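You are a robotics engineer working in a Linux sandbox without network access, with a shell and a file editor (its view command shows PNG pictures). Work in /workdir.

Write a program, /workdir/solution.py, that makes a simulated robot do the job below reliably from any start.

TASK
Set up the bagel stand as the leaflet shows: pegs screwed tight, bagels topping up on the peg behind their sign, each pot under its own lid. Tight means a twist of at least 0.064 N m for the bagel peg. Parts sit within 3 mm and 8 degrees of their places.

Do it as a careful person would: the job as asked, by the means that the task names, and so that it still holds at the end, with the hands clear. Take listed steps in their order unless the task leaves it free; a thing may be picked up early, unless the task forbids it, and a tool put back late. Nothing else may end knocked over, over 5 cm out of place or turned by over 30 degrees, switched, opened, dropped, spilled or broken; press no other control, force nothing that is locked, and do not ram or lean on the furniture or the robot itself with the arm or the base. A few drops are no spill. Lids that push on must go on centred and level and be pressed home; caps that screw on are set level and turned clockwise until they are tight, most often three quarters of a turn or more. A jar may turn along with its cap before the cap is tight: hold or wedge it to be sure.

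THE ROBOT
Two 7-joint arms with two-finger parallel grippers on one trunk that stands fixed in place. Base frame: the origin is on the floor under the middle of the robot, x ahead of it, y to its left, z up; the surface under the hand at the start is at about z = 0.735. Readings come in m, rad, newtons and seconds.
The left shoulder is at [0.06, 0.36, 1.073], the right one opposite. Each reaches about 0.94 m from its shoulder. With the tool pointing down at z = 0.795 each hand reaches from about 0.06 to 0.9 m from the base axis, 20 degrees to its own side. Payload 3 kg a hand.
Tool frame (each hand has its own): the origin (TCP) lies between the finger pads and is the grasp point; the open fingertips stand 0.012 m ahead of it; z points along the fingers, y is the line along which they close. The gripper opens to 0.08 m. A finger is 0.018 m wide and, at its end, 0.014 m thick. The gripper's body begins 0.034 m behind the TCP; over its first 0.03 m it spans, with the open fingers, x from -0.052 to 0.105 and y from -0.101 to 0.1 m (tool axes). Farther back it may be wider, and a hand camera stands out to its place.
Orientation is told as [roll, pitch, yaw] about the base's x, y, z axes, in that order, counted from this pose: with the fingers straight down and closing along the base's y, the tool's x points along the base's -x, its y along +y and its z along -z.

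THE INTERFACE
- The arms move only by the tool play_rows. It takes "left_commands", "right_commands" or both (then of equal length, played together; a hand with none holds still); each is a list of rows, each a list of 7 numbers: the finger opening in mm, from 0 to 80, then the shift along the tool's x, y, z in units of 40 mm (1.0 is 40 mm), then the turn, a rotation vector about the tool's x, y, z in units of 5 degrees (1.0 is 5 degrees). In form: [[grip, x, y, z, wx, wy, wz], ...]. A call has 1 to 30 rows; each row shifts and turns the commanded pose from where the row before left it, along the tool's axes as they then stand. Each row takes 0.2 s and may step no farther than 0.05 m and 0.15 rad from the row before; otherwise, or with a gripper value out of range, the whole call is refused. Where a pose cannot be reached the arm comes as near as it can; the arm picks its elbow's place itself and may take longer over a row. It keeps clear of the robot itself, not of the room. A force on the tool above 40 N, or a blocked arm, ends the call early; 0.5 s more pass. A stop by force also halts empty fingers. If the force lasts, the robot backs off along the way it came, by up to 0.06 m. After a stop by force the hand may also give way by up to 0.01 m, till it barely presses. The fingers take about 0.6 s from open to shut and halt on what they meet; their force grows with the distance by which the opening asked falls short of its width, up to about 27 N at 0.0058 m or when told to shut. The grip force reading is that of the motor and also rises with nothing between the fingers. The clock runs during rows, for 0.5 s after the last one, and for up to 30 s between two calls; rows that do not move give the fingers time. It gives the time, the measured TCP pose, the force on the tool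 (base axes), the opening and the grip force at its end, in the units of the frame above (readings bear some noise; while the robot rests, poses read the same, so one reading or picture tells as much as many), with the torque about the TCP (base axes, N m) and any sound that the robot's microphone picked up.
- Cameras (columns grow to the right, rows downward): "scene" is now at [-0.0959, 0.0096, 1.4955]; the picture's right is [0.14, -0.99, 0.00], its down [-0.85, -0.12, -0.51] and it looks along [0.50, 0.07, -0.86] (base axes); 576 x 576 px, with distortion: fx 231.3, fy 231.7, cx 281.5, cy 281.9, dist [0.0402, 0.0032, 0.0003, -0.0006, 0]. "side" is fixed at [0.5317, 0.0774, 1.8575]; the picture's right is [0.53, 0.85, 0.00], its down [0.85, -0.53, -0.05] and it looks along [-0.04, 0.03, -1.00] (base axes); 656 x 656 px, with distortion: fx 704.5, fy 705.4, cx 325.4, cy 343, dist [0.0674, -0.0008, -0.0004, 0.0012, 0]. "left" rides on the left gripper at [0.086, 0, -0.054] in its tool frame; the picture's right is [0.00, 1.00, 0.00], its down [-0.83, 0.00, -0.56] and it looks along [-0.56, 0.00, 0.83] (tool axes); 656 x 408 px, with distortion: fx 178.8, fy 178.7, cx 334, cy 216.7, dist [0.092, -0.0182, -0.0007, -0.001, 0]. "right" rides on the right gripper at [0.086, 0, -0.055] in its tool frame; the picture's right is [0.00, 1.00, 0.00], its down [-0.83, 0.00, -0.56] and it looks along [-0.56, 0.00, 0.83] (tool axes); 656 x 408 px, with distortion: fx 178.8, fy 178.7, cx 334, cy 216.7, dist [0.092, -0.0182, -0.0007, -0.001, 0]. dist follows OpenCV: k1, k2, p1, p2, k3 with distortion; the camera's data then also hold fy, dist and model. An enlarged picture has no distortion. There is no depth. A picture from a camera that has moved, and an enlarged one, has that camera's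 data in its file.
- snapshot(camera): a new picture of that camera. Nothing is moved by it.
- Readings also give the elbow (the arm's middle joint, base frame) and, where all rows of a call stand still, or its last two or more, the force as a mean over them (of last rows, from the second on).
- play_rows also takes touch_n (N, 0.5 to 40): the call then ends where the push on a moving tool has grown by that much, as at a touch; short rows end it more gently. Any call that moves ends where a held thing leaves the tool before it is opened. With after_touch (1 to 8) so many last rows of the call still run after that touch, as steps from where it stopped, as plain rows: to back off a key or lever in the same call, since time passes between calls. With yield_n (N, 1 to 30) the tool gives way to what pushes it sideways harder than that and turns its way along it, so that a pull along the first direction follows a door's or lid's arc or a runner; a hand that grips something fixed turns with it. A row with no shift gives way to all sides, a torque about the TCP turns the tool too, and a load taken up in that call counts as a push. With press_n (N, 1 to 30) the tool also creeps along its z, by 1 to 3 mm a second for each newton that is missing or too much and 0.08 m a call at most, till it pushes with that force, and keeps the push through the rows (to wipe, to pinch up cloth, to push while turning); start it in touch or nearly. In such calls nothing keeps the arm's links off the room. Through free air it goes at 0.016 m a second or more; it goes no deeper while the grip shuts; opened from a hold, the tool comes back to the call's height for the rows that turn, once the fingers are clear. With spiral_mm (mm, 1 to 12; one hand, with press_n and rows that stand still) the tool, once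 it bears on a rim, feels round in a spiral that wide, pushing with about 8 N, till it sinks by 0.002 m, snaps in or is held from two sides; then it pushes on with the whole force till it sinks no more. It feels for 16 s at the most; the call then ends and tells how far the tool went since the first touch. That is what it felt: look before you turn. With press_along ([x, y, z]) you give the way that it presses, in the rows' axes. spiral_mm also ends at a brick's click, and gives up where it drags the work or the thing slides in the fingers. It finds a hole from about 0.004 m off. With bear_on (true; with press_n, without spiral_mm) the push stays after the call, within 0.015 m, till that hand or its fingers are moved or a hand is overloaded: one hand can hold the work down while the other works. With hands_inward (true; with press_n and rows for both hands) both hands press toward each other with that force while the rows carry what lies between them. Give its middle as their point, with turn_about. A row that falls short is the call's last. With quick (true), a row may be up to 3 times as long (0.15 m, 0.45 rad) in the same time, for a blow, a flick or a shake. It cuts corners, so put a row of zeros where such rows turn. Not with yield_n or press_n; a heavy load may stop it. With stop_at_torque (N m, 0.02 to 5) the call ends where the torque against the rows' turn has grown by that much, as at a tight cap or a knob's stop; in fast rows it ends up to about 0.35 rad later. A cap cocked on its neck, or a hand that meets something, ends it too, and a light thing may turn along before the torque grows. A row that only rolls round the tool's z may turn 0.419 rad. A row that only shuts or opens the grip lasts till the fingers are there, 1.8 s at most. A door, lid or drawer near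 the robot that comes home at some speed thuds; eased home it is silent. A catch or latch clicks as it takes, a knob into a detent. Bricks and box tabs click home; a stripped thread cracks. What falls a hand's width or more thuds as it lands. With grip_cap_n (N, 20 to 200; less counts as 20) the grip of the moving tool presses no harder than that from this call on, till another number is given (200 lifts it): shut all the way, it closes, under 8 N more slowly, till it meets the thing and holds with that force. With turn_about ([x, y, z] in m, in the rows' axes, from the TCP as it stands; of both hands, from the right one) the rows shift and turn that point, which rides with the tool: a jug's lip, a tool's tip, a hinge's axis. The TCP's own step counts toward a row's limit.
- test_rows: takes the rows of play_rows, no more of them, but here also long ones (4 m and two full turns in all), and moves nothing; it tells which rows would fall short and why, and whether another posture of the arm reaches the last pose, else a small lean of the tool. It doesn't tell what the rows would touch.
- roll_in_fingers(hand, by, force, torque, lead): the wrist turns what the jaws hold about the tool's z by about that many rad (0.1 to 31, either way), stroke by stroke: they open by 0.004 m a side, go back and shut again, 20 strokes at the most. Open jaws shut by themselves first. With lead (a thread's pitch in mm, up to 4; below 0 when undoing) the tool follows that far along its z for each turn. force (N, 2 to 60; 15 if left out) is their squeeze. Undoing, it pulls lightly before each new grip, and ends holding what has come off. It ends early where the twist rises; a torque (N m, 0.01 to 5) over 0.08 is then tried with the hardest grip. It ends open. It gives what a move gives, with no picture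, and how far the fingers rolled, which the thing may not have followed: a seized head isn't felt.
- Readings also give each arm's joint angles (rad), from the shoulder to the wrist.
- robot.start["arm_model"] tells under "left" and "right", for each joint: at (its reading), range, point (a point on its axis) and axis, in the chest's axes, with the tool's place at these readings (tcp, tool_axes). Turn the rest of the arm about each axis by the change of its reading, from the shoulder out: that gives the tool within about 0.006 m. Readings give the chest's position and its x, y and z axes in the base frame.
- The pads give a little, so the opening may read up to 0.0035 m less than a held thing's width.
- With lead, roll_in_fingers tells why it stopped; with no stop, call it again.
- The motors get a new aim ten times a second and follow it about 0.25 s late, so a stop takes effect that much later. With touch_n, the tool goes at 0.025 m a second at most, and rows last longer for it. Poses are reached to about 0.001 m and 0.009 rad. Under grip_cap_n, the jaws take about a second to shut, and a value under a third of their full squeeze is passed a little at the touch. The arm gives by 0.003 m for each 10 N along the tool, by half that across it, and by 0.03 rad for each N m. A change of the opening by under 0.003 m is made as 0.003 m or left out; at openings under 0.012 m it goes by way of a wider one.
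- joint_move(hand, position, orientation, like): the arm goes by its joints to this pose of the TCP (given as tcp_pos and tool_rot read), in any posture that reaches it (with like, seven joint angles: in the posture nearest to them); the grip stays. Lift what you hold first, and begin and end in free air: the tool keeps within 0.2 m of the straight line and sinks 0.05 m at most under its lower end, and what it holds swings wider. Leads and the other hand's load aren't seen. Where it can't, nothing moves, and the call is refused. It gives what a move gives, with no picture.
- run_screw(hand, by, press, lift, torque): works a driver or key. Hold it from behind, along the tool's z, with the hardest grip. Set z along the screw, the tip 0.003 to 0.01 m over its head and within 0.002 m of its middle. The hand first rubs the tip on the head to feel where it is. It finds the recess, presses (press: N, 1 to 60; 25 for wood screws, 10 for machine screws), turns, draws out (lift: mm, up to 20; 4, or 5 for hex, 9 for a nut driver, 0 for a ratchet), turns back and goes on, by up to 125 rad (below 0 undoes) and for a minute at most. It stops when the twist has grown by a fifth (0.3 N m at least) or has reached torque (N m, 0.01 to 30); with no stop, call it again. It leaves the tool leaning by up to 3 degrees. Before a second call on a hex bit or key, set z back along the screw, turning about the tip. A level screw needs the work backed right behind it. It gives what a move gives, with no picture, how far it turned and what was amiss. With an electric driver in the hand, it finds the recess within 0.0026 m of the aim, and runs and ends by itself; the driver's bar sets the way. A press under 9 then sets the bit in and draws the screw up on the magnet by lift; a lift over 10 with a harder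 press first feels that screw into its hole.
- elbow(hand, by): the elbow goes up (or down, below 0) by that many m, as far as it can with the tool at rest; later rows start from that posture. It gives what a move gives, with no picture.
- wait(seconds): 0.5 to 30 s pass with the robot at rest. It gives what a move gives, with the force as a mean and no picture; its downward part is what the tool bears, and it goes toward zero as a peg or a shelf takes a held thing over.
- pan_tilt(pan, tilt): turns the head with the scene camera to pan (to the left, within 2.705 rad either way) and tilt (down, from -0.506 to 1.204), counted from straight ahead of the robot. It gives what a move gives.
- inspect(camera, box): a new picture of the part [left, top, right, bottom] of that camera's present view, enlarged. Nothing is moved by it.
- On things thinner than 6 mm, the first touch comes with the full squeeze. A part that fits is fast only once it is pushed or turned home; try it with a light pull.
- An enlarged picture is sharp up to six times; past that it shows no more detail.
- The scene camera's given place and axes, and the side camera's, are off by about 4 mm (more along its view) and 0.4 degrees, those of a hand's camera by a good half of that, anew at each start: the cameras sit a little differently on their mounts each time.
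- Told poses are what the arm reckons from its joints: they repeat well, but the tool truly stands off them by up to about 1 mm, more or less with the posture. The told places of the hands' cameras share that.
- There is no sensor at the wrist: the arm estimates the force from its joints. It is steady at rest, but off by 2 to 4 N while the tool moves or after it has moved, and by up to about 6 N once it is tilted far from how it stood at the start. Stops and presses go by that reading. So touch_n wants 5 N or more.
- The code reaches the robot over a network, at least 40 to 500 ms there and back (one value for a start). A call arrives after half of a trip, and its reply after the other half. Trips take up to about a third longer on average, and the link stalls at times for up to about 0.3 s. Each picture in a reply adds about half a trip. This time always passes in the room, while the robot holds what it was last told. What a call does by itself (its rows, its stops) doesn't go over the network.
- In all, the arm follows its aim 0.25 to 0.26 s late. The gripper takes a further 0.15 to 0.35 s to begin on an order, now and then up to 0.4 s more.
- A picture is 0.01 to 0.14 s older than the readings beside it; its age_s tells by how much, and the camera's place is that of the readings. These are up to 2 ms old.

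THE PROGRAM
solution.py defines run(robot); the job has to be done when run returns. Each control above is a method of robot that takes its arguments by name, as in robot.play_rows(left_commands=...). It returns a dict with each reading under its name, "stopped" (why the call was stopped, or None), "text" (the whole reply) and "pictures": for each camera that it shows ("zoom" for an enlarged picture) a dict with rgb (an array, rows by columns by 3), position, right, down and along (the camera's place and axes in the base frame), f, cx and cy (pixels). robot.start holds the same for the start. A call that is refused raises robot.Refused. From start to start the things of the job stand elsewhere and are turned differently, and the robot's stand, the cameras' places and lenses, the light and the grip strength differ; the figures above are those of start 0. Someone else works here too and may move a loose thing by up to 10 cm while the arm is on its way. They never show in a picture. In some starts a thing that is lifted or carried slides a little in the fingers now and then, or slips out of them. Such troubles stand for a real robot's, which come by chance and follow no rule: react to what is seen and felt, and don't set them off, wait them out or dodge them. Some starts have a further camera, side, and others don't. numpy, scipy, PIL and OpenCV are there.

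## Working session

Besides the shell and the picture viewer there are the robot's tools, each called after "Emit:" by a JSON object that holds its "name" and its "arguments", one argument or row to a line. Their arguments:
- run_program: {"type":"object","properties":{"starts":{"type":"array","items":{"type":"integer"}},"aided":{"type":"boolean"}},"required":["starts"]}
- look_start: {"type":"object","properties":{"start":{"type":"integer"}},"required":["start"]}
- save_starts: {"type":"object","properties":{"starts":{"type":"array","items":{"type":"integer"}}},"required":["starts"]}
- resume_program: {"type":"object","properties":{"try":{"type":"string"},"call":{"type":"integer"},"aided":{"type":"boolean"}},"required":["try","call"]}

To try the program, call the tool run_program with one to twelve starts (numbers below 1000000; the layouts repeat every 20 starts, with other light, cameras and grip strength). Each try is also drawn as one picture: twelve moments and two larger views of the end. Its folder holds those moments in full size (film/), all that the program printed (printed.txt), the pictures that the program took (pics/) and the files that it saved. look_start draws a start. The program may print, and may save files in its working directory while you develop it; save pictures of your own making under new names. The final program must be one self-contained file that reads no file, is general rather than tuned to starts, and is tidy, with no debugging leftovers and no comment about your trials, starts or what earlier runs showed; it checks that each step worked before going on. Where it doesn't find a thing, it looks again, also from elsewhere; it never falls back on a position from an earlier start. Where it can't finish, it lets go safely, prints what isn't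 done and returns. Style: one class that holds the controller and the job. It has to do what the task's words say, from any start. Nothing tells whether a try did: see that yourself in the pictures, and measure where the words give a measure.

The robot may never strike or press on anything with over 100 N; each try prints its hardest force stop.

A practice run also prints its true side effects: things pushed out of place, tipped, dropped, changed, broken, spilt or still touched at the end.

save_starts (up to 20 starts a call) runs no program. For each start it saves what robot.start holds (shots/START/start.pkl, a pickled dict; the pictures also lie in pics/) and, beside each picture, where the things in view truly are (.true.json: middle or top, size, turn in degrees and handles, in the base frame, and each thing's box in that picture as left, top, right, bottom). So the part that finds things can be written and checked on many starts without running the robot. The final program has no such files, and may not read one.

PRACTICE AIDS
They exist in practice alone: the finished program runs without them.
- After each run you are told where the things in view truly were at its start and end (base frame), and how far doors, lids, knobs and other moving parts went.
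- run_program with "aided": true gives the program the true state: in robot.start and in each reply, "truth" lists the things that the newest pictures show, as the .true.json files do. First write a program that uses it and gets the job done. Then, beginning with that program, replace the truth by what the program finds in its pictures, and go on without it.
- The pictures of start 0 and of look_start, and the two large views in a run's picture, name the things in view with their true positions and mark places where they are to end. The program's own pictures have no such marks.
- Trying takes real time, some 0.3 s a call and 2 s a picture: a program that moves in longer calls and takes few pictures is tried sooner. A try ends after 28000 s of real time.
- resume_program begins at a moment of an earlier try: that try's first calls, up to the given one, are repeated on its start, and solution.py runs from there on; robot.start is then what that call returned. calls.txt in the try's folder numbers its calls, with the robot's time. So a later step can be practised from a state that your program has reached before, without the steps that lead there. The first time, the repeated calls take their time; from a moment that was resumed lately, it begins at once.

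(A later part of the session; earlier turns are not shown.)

View /workdir/v/side0.png

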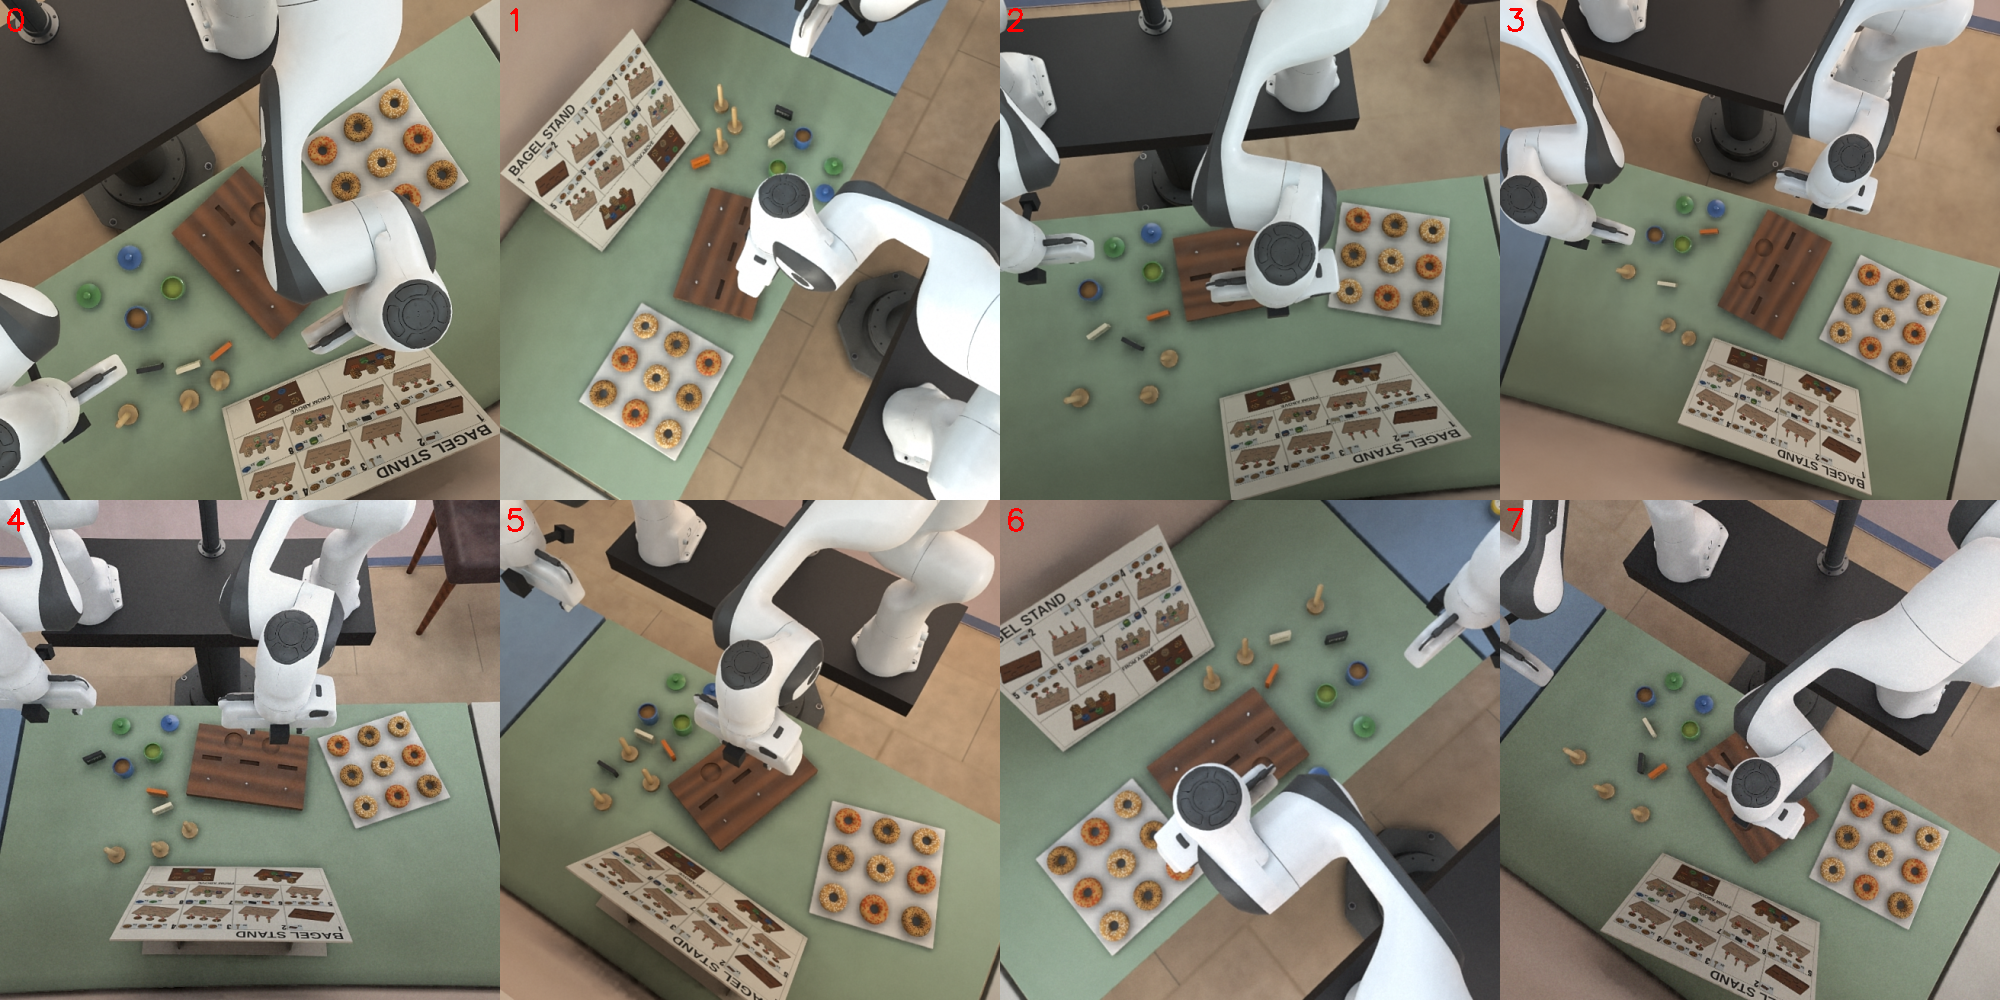

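View /workdir/v/side1.png

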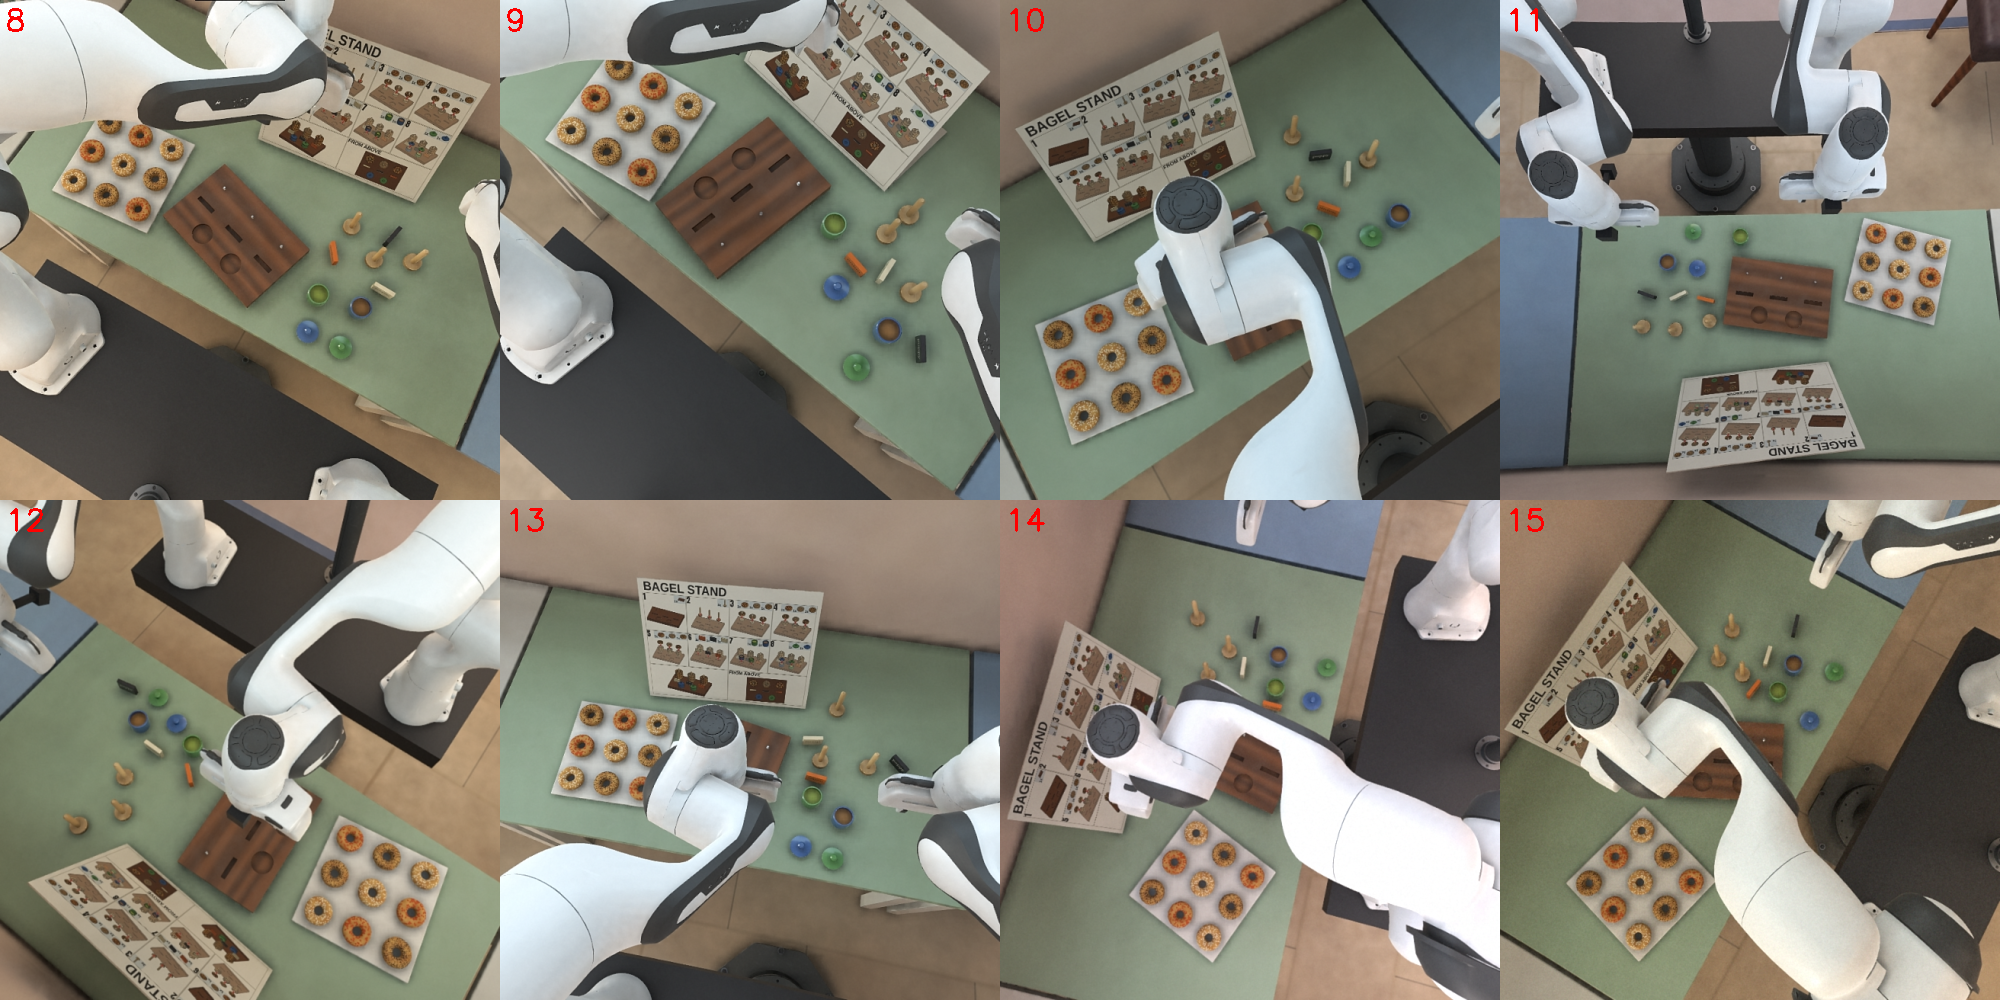

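View /workdir/v/side2.png

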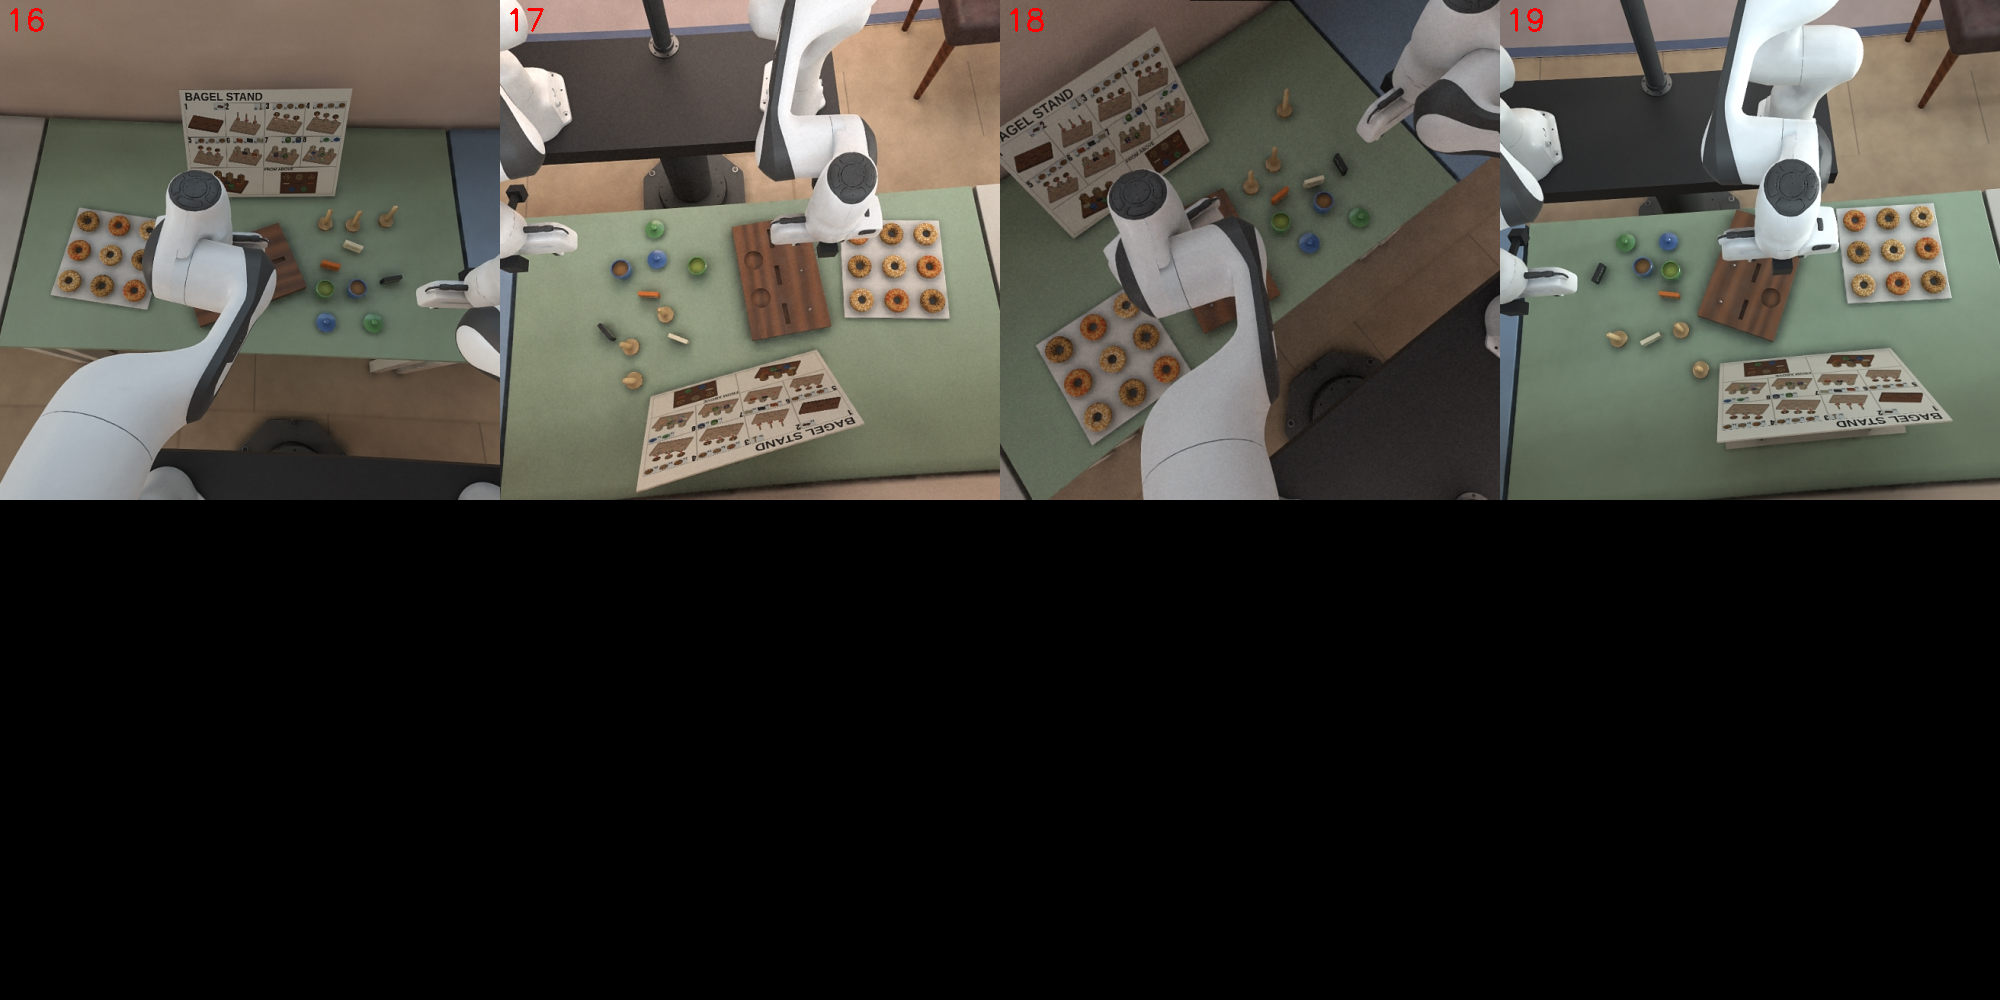

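```bash
cd /workdir; cat > solution.py <<'E'
import numpy as np, cv2, pickle, json
def run(robot):
    print(dir(robot))
    s=robot.start
    print(json.dumps(s.get('truth'))[:6000])
    r=robot.inspect(camera='side', box=[170,80,440,260])
    print(r['text'])
    p=r['pictures']['zoom']; print({k:(v if k!='rgb' else v.shape) for k,v in p.items()})
    for box in ([200,115,290,190],[260,115,350,190],[330,120,420,195],[200,160,290,235],[260,160,350,235],[330,165,420,240],[220,200,310,270],[310,205,400,280],[380,250,560,500],[390,260,480,360],[380,360,480,490]):
        r=robot.inspect(camera='side', box=box)
        p=r['pictures']['zoom']; print({k:(v if k!='rgb' else v.shape) for k,v in p.items()})
    r=robot.inspect(camera='left', box=[100,100,500,408])
    p=r['pictures']['zoom']; print({k:(v if k!='rgb' else v.shape) for k,v in p.items()})
    r=robot.inspect(camera='scene', box=[200,100,400,300])
    p=r['pictures']['zoom']; print({k:(v if k!='rgb' else v.shape) for k,v in p.items()})
    print(json.dumps(r.get('truth'))[:6000])
E
```

```text
(no output)
```

Emit:
{"name": "run_program", "arguments": {
  "starts": [13],
  "aided": true
}}

```text
start 13: the program ran to its end; ended at 4 s after 14 calls; force stops 0; side effects: none; picture: runs/002_start13/film.png
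truly, at the start (base frame, m): bagel board middle [0.599, 0.226, 0.751], turned 170.0 degrees; sesame bagel middle [0.612, 0.532, 0.752], turned -88.0 degrees; sesame bagel middle [0.521, 0.617, 0.752], turned -18.0 degrees; sesame bagel middle [0.703, 0.447, 0.752], turned 52.0 degrees; sesame sign middle [0.732, 0.045, 0.752], turned -81.0 degrees; poppy bagel middle [0.697, 0.622, 0.752], turned -63.0 degrees; poppy bagel middle [0.524, 0.529, 0.752], turned 7.0 degrees; poppy bagel middle [0.615, 0.444, 0.752], turned 77.0 degrees; poppy sign middle [0.704, -0.175, 0.752], turned -135.0 degrees; onion bagel middle [0.527, 0.441, 0.752], turned -38.0 degrees; onion bagel middle [0.609, 0.62, 0.752], turned 32.0 degrees; onion bagel middle [0.7, 0.534, 0.752], turned 102.0 degrees; onion sign middle [0.632, 0.024, 0.752], turned -96.0 degrees; blue spread pot middle [0.544, -0.051, 0.752], turned -97.0 degrees; blue pot lid middle [0.46, 0.036, 0.748], turned -66.0 degrees; green spread pot middle [0.58, 0.027, 0.752], turned -81.0 degrees
truly, at the end (base frame, m): bagel board middle [0.599, 0.226, 0.751], turned 170.0 degrees; sesame bagel middle [0.612, 0.532, 0.752], turned -88.0 degrees; sesame bagel middle [0.521, 0.617, 0.752], turned -18.0 degrees; sesame bagel middle [0.703, 0.447, 0.752], turned 52.0 degrees; sesame sign middle [0.732, 0.045, 0.752], turned -81.0 degrees; poppy bagel middle [0.697, 0.622, 0.752], turned -63.0 degrees; poppy bagel middle [0.524, 0.529, 0.752], turned 7.0 degrees; poppy bagel middle [0.615, 0.444, 0.752], turned 77.0 degrees; poppy sign middle [0.704, -0.175, 0.752], turned -135.0 degrees; onion bagel middle [0.527, 0.441, 0.752], turned -38.0 degrees; onion bagel middle [0.609, 0.62, 0.752], turned 32.0 degrees;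 onion bagel middle [0.7, 0.534, 0.752], turned 102.0 degrees; onion sign middle [0.632, 0.024, 0.752], turned -96.0 degrees; blue spread pot middle [0.544, -0.051, 0.752], turned -97.0 degrees; blue pot lid middle [0.46, 0.036, 0.748], turned -66.0 degrees; green spread pot middle [0.58, 0.027, 0.752], turned -81.0 degrees
 0.0227,  1.5104]), 'right': array([ 0.2876, -0.9578,  0.    ]), 'down': array([-0.7238, -0.2173, -0.6549]), 'along': array([ 0.6272,  0.1883, -0.7557]), 'f': 717.2, 'cx': 235.1, 'cy': 519.7, 'age_s': 0.031, 'rgb': (576, 576, 3)}
[{"name": "bagel board", "centre": [0.599, 0.226, 0.751], "size": [0.3, 0.2, 0.033], "yaw": 170.0, "tilt": 0, "foot_top_z": [0.735, 0.768]}, {"name": "sesame bagel", "centre": [0.612, 0.532, 0.752], "size": [0.06, 0.06, 0.02], "yaw": -88.0, "tilt": 0, "foot_top_z": [0.742, 0.762]}, {"name": "sesame bagel", "centre": [0.521, 0.617, 0.752], "size": [0.06, 0.06, 0.02], "yaw": -18.0, "tilt": 0, "foot_top_z": [0.742, 0.762]}, {"name": "sesame bagel", "centre": [0.703, 0.447, 0.752], "size": [0.06, 0.06, 0.02], "yaw": 52.0, "tilt": 0, "foot_top_z": [0.742, 0.762]}, {"name": "sesame sign", "centre": [0.732, 0.045, 0.752], "size": [0.05, 0.01, 0.034], "yaw": -81.0, "tilt": 0, "foot_top_z": [0.735, 0.769]}, {"name": "poppy bagel", "centre": [0.697, 0.622, 0.752], "size": [0.06, 0.06, 0.02], "yaw": -63.0, "tilt": 0, "foot_top_z": [0.742, 0.762]}, {"name": "poppy bagel", "centre": [0.524, 0.529, 0.752], "size": [0.06, 0.06, 0.02], "yaw": 7.0, "tilt": 0, "foot_top_z": [0.742, 0.762]}, {"name": "poppy bagel", "centre": [0.615, 0.444, 0.752], "size": [0.06, 0.06, 0.02], "yaw": 77.0, "tilt": 0, "foot_top_z": [0.742, 0.762]}, {"name": "poppy sign", "centre": [0.704, -0.175, 0.752], "size": [0.05, 0.01, 0.034], "yaw": -135.0, "tilt": 0, "foot_top_z":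 [0.735, 0.769]}, {"name": "onion bagel", "centre": [0.527, 0.441, 0.752], "size": [0.06, 0.06, 0.02], "yaw": -38.0, "tilt": 0, "foot_top_z": [0.742, 0.762]}, {"name": "onion bagel", "centre": [0.609, 0.62, 0.752], "size": [0.06, 0.06, 0.02], "yaw": 32.0, "tilt": 0, "foot_top_z": [0.742, 0.762]}, {"name": "onion bagel", "centre": [0.7, 0.534, 0.752], "size": [0.06, 0.06, 0.02], "yaw": 102.0, "tilt": 0, "foot_top_z": [0.742, 0.762]}, {"name": "onion sign", "centre": [0.632, 0.024, 0.752], "size": [0.05, 0.01, 0.034], "yaw": -96.0, "tilt": 0, "foot_top_z": [0.735, 0.769]}, {"name": "blue spread pot", "centre": [0.544, -0.051, 0.752], "size": [0.048, 0.048, 0.034], "yaw": -97.0, "tilt": 0, "foot_top_z": [0.735, 0.769]}, {"name": "blue pot lid", "centre": [0.46, 0.036, 0.748], "size": [0.05, 0.05, 0.027], "yaw": -66.0, "tilt": 0, "foot_top_z": [0.735, 0.762]}, {"name": "green spread pot", "centre": [0.58, 0.027, 0.752], "size": [0.048, 0.048, 0.034], "yaw": -81.0, "tilt": 0, "foot_top_z": [0.735, 0.769]}]
```

```bash
cd /workdir; ls runs/002_start13 runs/002_start13/*/; cut -c1-400 runs/002_start13/printed.txt; cat runs/002_start13/calls.txt | head
```

```text
runs/002_start13:
calls.txt
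film
film.png
pics
printed.txt
solution.py

runs/002_start13/film/:
00_0s.png
01_0s.png
02_0s.png
03_0s.png
04_0s.png
05_0s.png
06_4s.png
07_4s.png
08_4s.png
09_4s.png
10_4s.png
11_4s.png

runs/002_start13/pics/:
000_left.json
000_left.png
000_right.json
000_right.png
000_scene.json
000_scene.png
000_side.json
000_side.png
001_zoom.json
001_zoom.png
002_zoom.json
002_zoom.png
003_zoom.json
003_zoom.png
004_zoom.json
004_zoom.png
005_zoom.json
005_zoom.png
006_zoom.json
006_zoom.png
007_zoom.json
007_zoom.png
008_zoom.json
008_zoom.png
009_zoom.json
009_zoom.png
010_zoom.json
010_zoom.png
011_zoom.json
011_zoom.png
012_zoom.json
012_zoom.png
013_zoom.json
013_zoom.png
014_zoom.json
014_zoom.png
['Refused', '__class__', '__delattr__', '__dict__', '__dir__', '__doc__', '__eq__', '__firstlineno__', '__format__', '__ge__', '__getattr__', '__getattribute__', '__getstate__', '__gt__', '__hash__', '__init__', '__init_subclass__', '__le__', '__lt__', '__module__', '__ne__', '__new__', '__reduce__', '__reduce_ex__', '__repr__', '__setattr__', '__sizeof__', '__static_attributes__', '__str__', '__s
[{"name": "bagel board", "centre": [0.599, 0.226, 0.751], "size": [0.3, 0.2, 0.033], "yaw": 170.0, "tilt": 0, "foot_top_z": [0.735, 0.768]}, {"name": "sesame bagel", "centre": [0.612, 0.532, 0.752], "size": [0.06, 0.06, 0.02], "yaw": -88.0, "tilt": 0, "foot_top_z": [0.742, 0.762]}, {"name": "sesame bagel", "centre": [0.521, 0.617, 0.752], "size": [0.06, 0.06, 0.02], "yaw": -18.0, "tilt": 0, "foot_
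2.44 times; it has an f, cx and cy of its own
{'position': array([0.2557, 0.1229, 1.7683]), 'right': array([ 0.1823, -0.9832,  0.    ]), 'down': array([-0.9162, -0.1698, -0.3629]), 'along': array([ 0.3568,  0.0661, -0.9318]), 'f': 1379.6, 'cx': 377.4, 'cy': 744.7, 'age_s': 0.074, 'rgb': (656, 656, 3)}
{'position': array([0.2557, 0.1229, 1.7683]), 'right': array([ 0.1823, -0.9832,  0.    ]), 'down': array([-0.9162, -0.1698, -0.3629]), 'along': array([ 0.3568,  0.0661, -0.9318]), 'f': 4146.5, 'cx': 914.0, 'cy': 1710.7, 'age_s': 0.046, 'rgb': (656, 656, 3)}
{'position': array([0.2557, 0.1229, 1.7683]), 'right': array([ 0.1823, -0.9832,  0.    ]), 'down': array([-0.9162, -0.1698, -0.3629]), 'along': array([ 0.3568,  0.0661, -0.9318]), 'f': 4142.7, 'cx': 477.0, 'cy': 1711.0, 'age_s': 0.08, 'rgb': (656, 656, 3)}
{'position': array([0.2557, 0.1229, 1.7683]), 'right': array([ 0.1823, -0.9832,  0.    ]), 'down': array([-0.9162, -0.1698, -0.3629]), 'along': array([ 0.3568,  0.0661, -0.9318]), 'f': 4142.7, 'cx': -32.7, 'cy': 1674.2, 'age_s': 0.105, 'rgb': (656, 656, 3)}
{'position': array([0.2557, 0.1229, 1.7683]), 'right': array([ 0.1823, -0.9832,  0.    ]), 'down': array([-0.9162, -0.1698, -0.3629]), 'along': array([ 0.3568,  0.0661, -0.9318]), 'f': 4138.8, 'cx': 914.1, 'cy': 1385.6, 'age_s': 0.083, 'rgb': (656, 656, 3)}
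{'position': array([0.2557, 0.1229, 1.7683]), 'right': array([ 0.1823, -0.9832,  0.    ]), 'down': array([-0.9162, -0.1698, -0.3629]), 'along': array([ 0.3568,  0.0661, -0.9318]), 'f': 4131.3, 'cx': 476.9, 'cy': 1384.6, 'age_s': 0.06, 'rgb': (656, 656, 3)}
{'position': array([0.2557, 0.1229, 1.7683]), 'right': array([ 0.1823, -0.9832,  0.    ]), 'down': array([-0.9162, -0.1698, -0.3629]), 'along': array([ 0.3568,  0.0661, -0.9318]), 'f': 4135.1, 'cx': -33.1, 'cy': 1348.6, 'age_s': 0.095, 'rgb': (656, 656, 3)}
{'position': array([0.2557, 0.1229, 1.7683]), 'right': array([ 0.1823, -0.9832,  0.    ]), 'down': array([-0.9162, -0.1698, -0.3629]), 'along': array([ 0.3568,  0.0661, -0.9318]), 'f': 4127.5, 'cx': 768.1, 'cy': 1112.9, 'age_s': 0.073, 'rgb': (656, 656, 3)}
{'position': array([0.2557, 0.1229, 1.7683]), 'right': array([ 0.1823, -0.9832,  0.    ]), 'down': array([-0.9162, -0.1698, -0.3629]), 'along': array([ 0.3568,  0.0661, -0.9318]), 'f': 4127.5, 'cx': 112.1, 'cy': 1058.6, 'age_s': 0.051, 'rgb': (656, 656, 3)}
{'position': array([0.2557, 0.1229, 1.7683]), 'right': array([ 0.1823, -0.9832,  0.    ]), 'down': array([-0.9162, -0.1698, -0.3629]), 'along': array([ 0.3568,  0.0661, -0.9318]), 'f': 1490.9, 'cx': -49.3, 'cy': 244.5, 'age_s': 0.085, 'rgb': (656, 656, 3)}
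{'position': array([0.2557, 0.1229, 1.7683]), 'right': array([ 0.1823, -0.9832,  0.    ]), 'down': array([-0.9162, -0.1698, -0.3629]), 'along': array([ 0.3568,  0.0661, -0.9318]), 'f': 3722.2, 'cx': -390.6, 'cy': 544.4, 'age_s': 0.063, 'rgb': (656, 656, 3)}
{'position': array([0.2557, 0.1229, 1.7683]), 'right': array([ 0.1823, -0.9832,  0.    ]), 'down': array([-0.9162, -0.1698, -0.3629]), 'along': array([ 0.3568,  0.0661, -0.9318]), 'f': 2869.8, 'cx': -200.4, 'cy': -86.0, 'age_s': 0.061, 'rgb': (656, 656, 3)}
{'position': array([0.4028, 0.2151, 1.0397]), 'right': array([-2.0e-04,  1.0e+00, -1.3e-03]), 'down': array([0.8274, 0.0009, 0.5615]), 'along': array([ 0.5615, -0.0009, -0.8275]), 'f': 253.2, 'cx': 367.8, 'cy': 159.1, 'age_s': 0.03, 'rgb': (412, 656, 3)}
{'position': array([-0.0887,  0.0227,  1.5104]), 'right': array([ 0.2876, -0.9578,  0.    ]), 'down': array([-0.7238, -0.2173, -0.6549]), 'along': array([ 0.6272,  0.1883, -0.7557]), 'f': 717.2, 'cx': 235.1, 'cy': 519.7, 'age_s': 0.031, 'rgb': (576, 576, 3)}
[{"name": "bagel board", "centre": [0.599, 0.226, 0.751], "size": [0.3, 0.2, 0.033], "yaw": 170.0, "tilt": 0, "foot_top_z": [0.735, 0.768]}, {"name": "sesame bagel", "centre": [0.612, 0.532, 0.752], "size": [0.06, 0.06, 0.02], "yaw": -88.0, "tilt": 0, "foot_top_z": [0.742, 0.762]}, {"name": "sesame bagel", "centre": [0.521, 0.617, 0.752], "size": [0.06, 0.06, 0.02], "yaw": -18.0, "tilt": 0, "foot_
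1 0.1 s inspect
2 0.5 s inspect
3 0.8 s inspect
4 1.1 s inspect
5 1.4 s inspect
6 1.7 s inspect
7 2.0 s inspect
8 2.3 s inspect
9 2.6 s inspect
10 3.0 s inspect
```

```bash
cd /workdir; cat > mont.py <<'E'
import sys, cv2, numpy as np
# usage: mont.py out cols size files...
out,cols,size=sys.argv[1],int(sys.argv[2]),int(sys.argv[3])
ims=[]
for f in sys.argv[4:]:
    im=cv2.imread(f); s=size/max(im.shape[:2])
    im=cv2.resize(im,None,fx=s,fy=s,interpolation=cv2.INTER_AREA if s<1 else cv2.INTER_CUBIC)
    cv2.putText(im,f.split('/')[-1][:-4],(3,14),0,0.5,(0,0,255),1)
    ims.append(im)
H=max(i.shape[0] for i in ims); W=max(i.shape[1] for i in ims)
rows=(len(ims)+cols-1)//cols
M=np.zeros((rows*H,cols*W,3),np.uint8)
for k,im in enumerate(ims):
    M[k//cols*H:k//cols*H+im.shape[0],k%cols*W:k%cols*W+im.shape[1]]=im
cv2.imwrite(out,M)
E
P=runs/002_start13/pics; python3 mont.py v/a.png 3 656 $P/00[2-9]_zoom.png $P/001_zoom.png; python3 mont.py v/b.png 3 656 $P/01[0-4]_zoom.png
```

```text
(no output)
```

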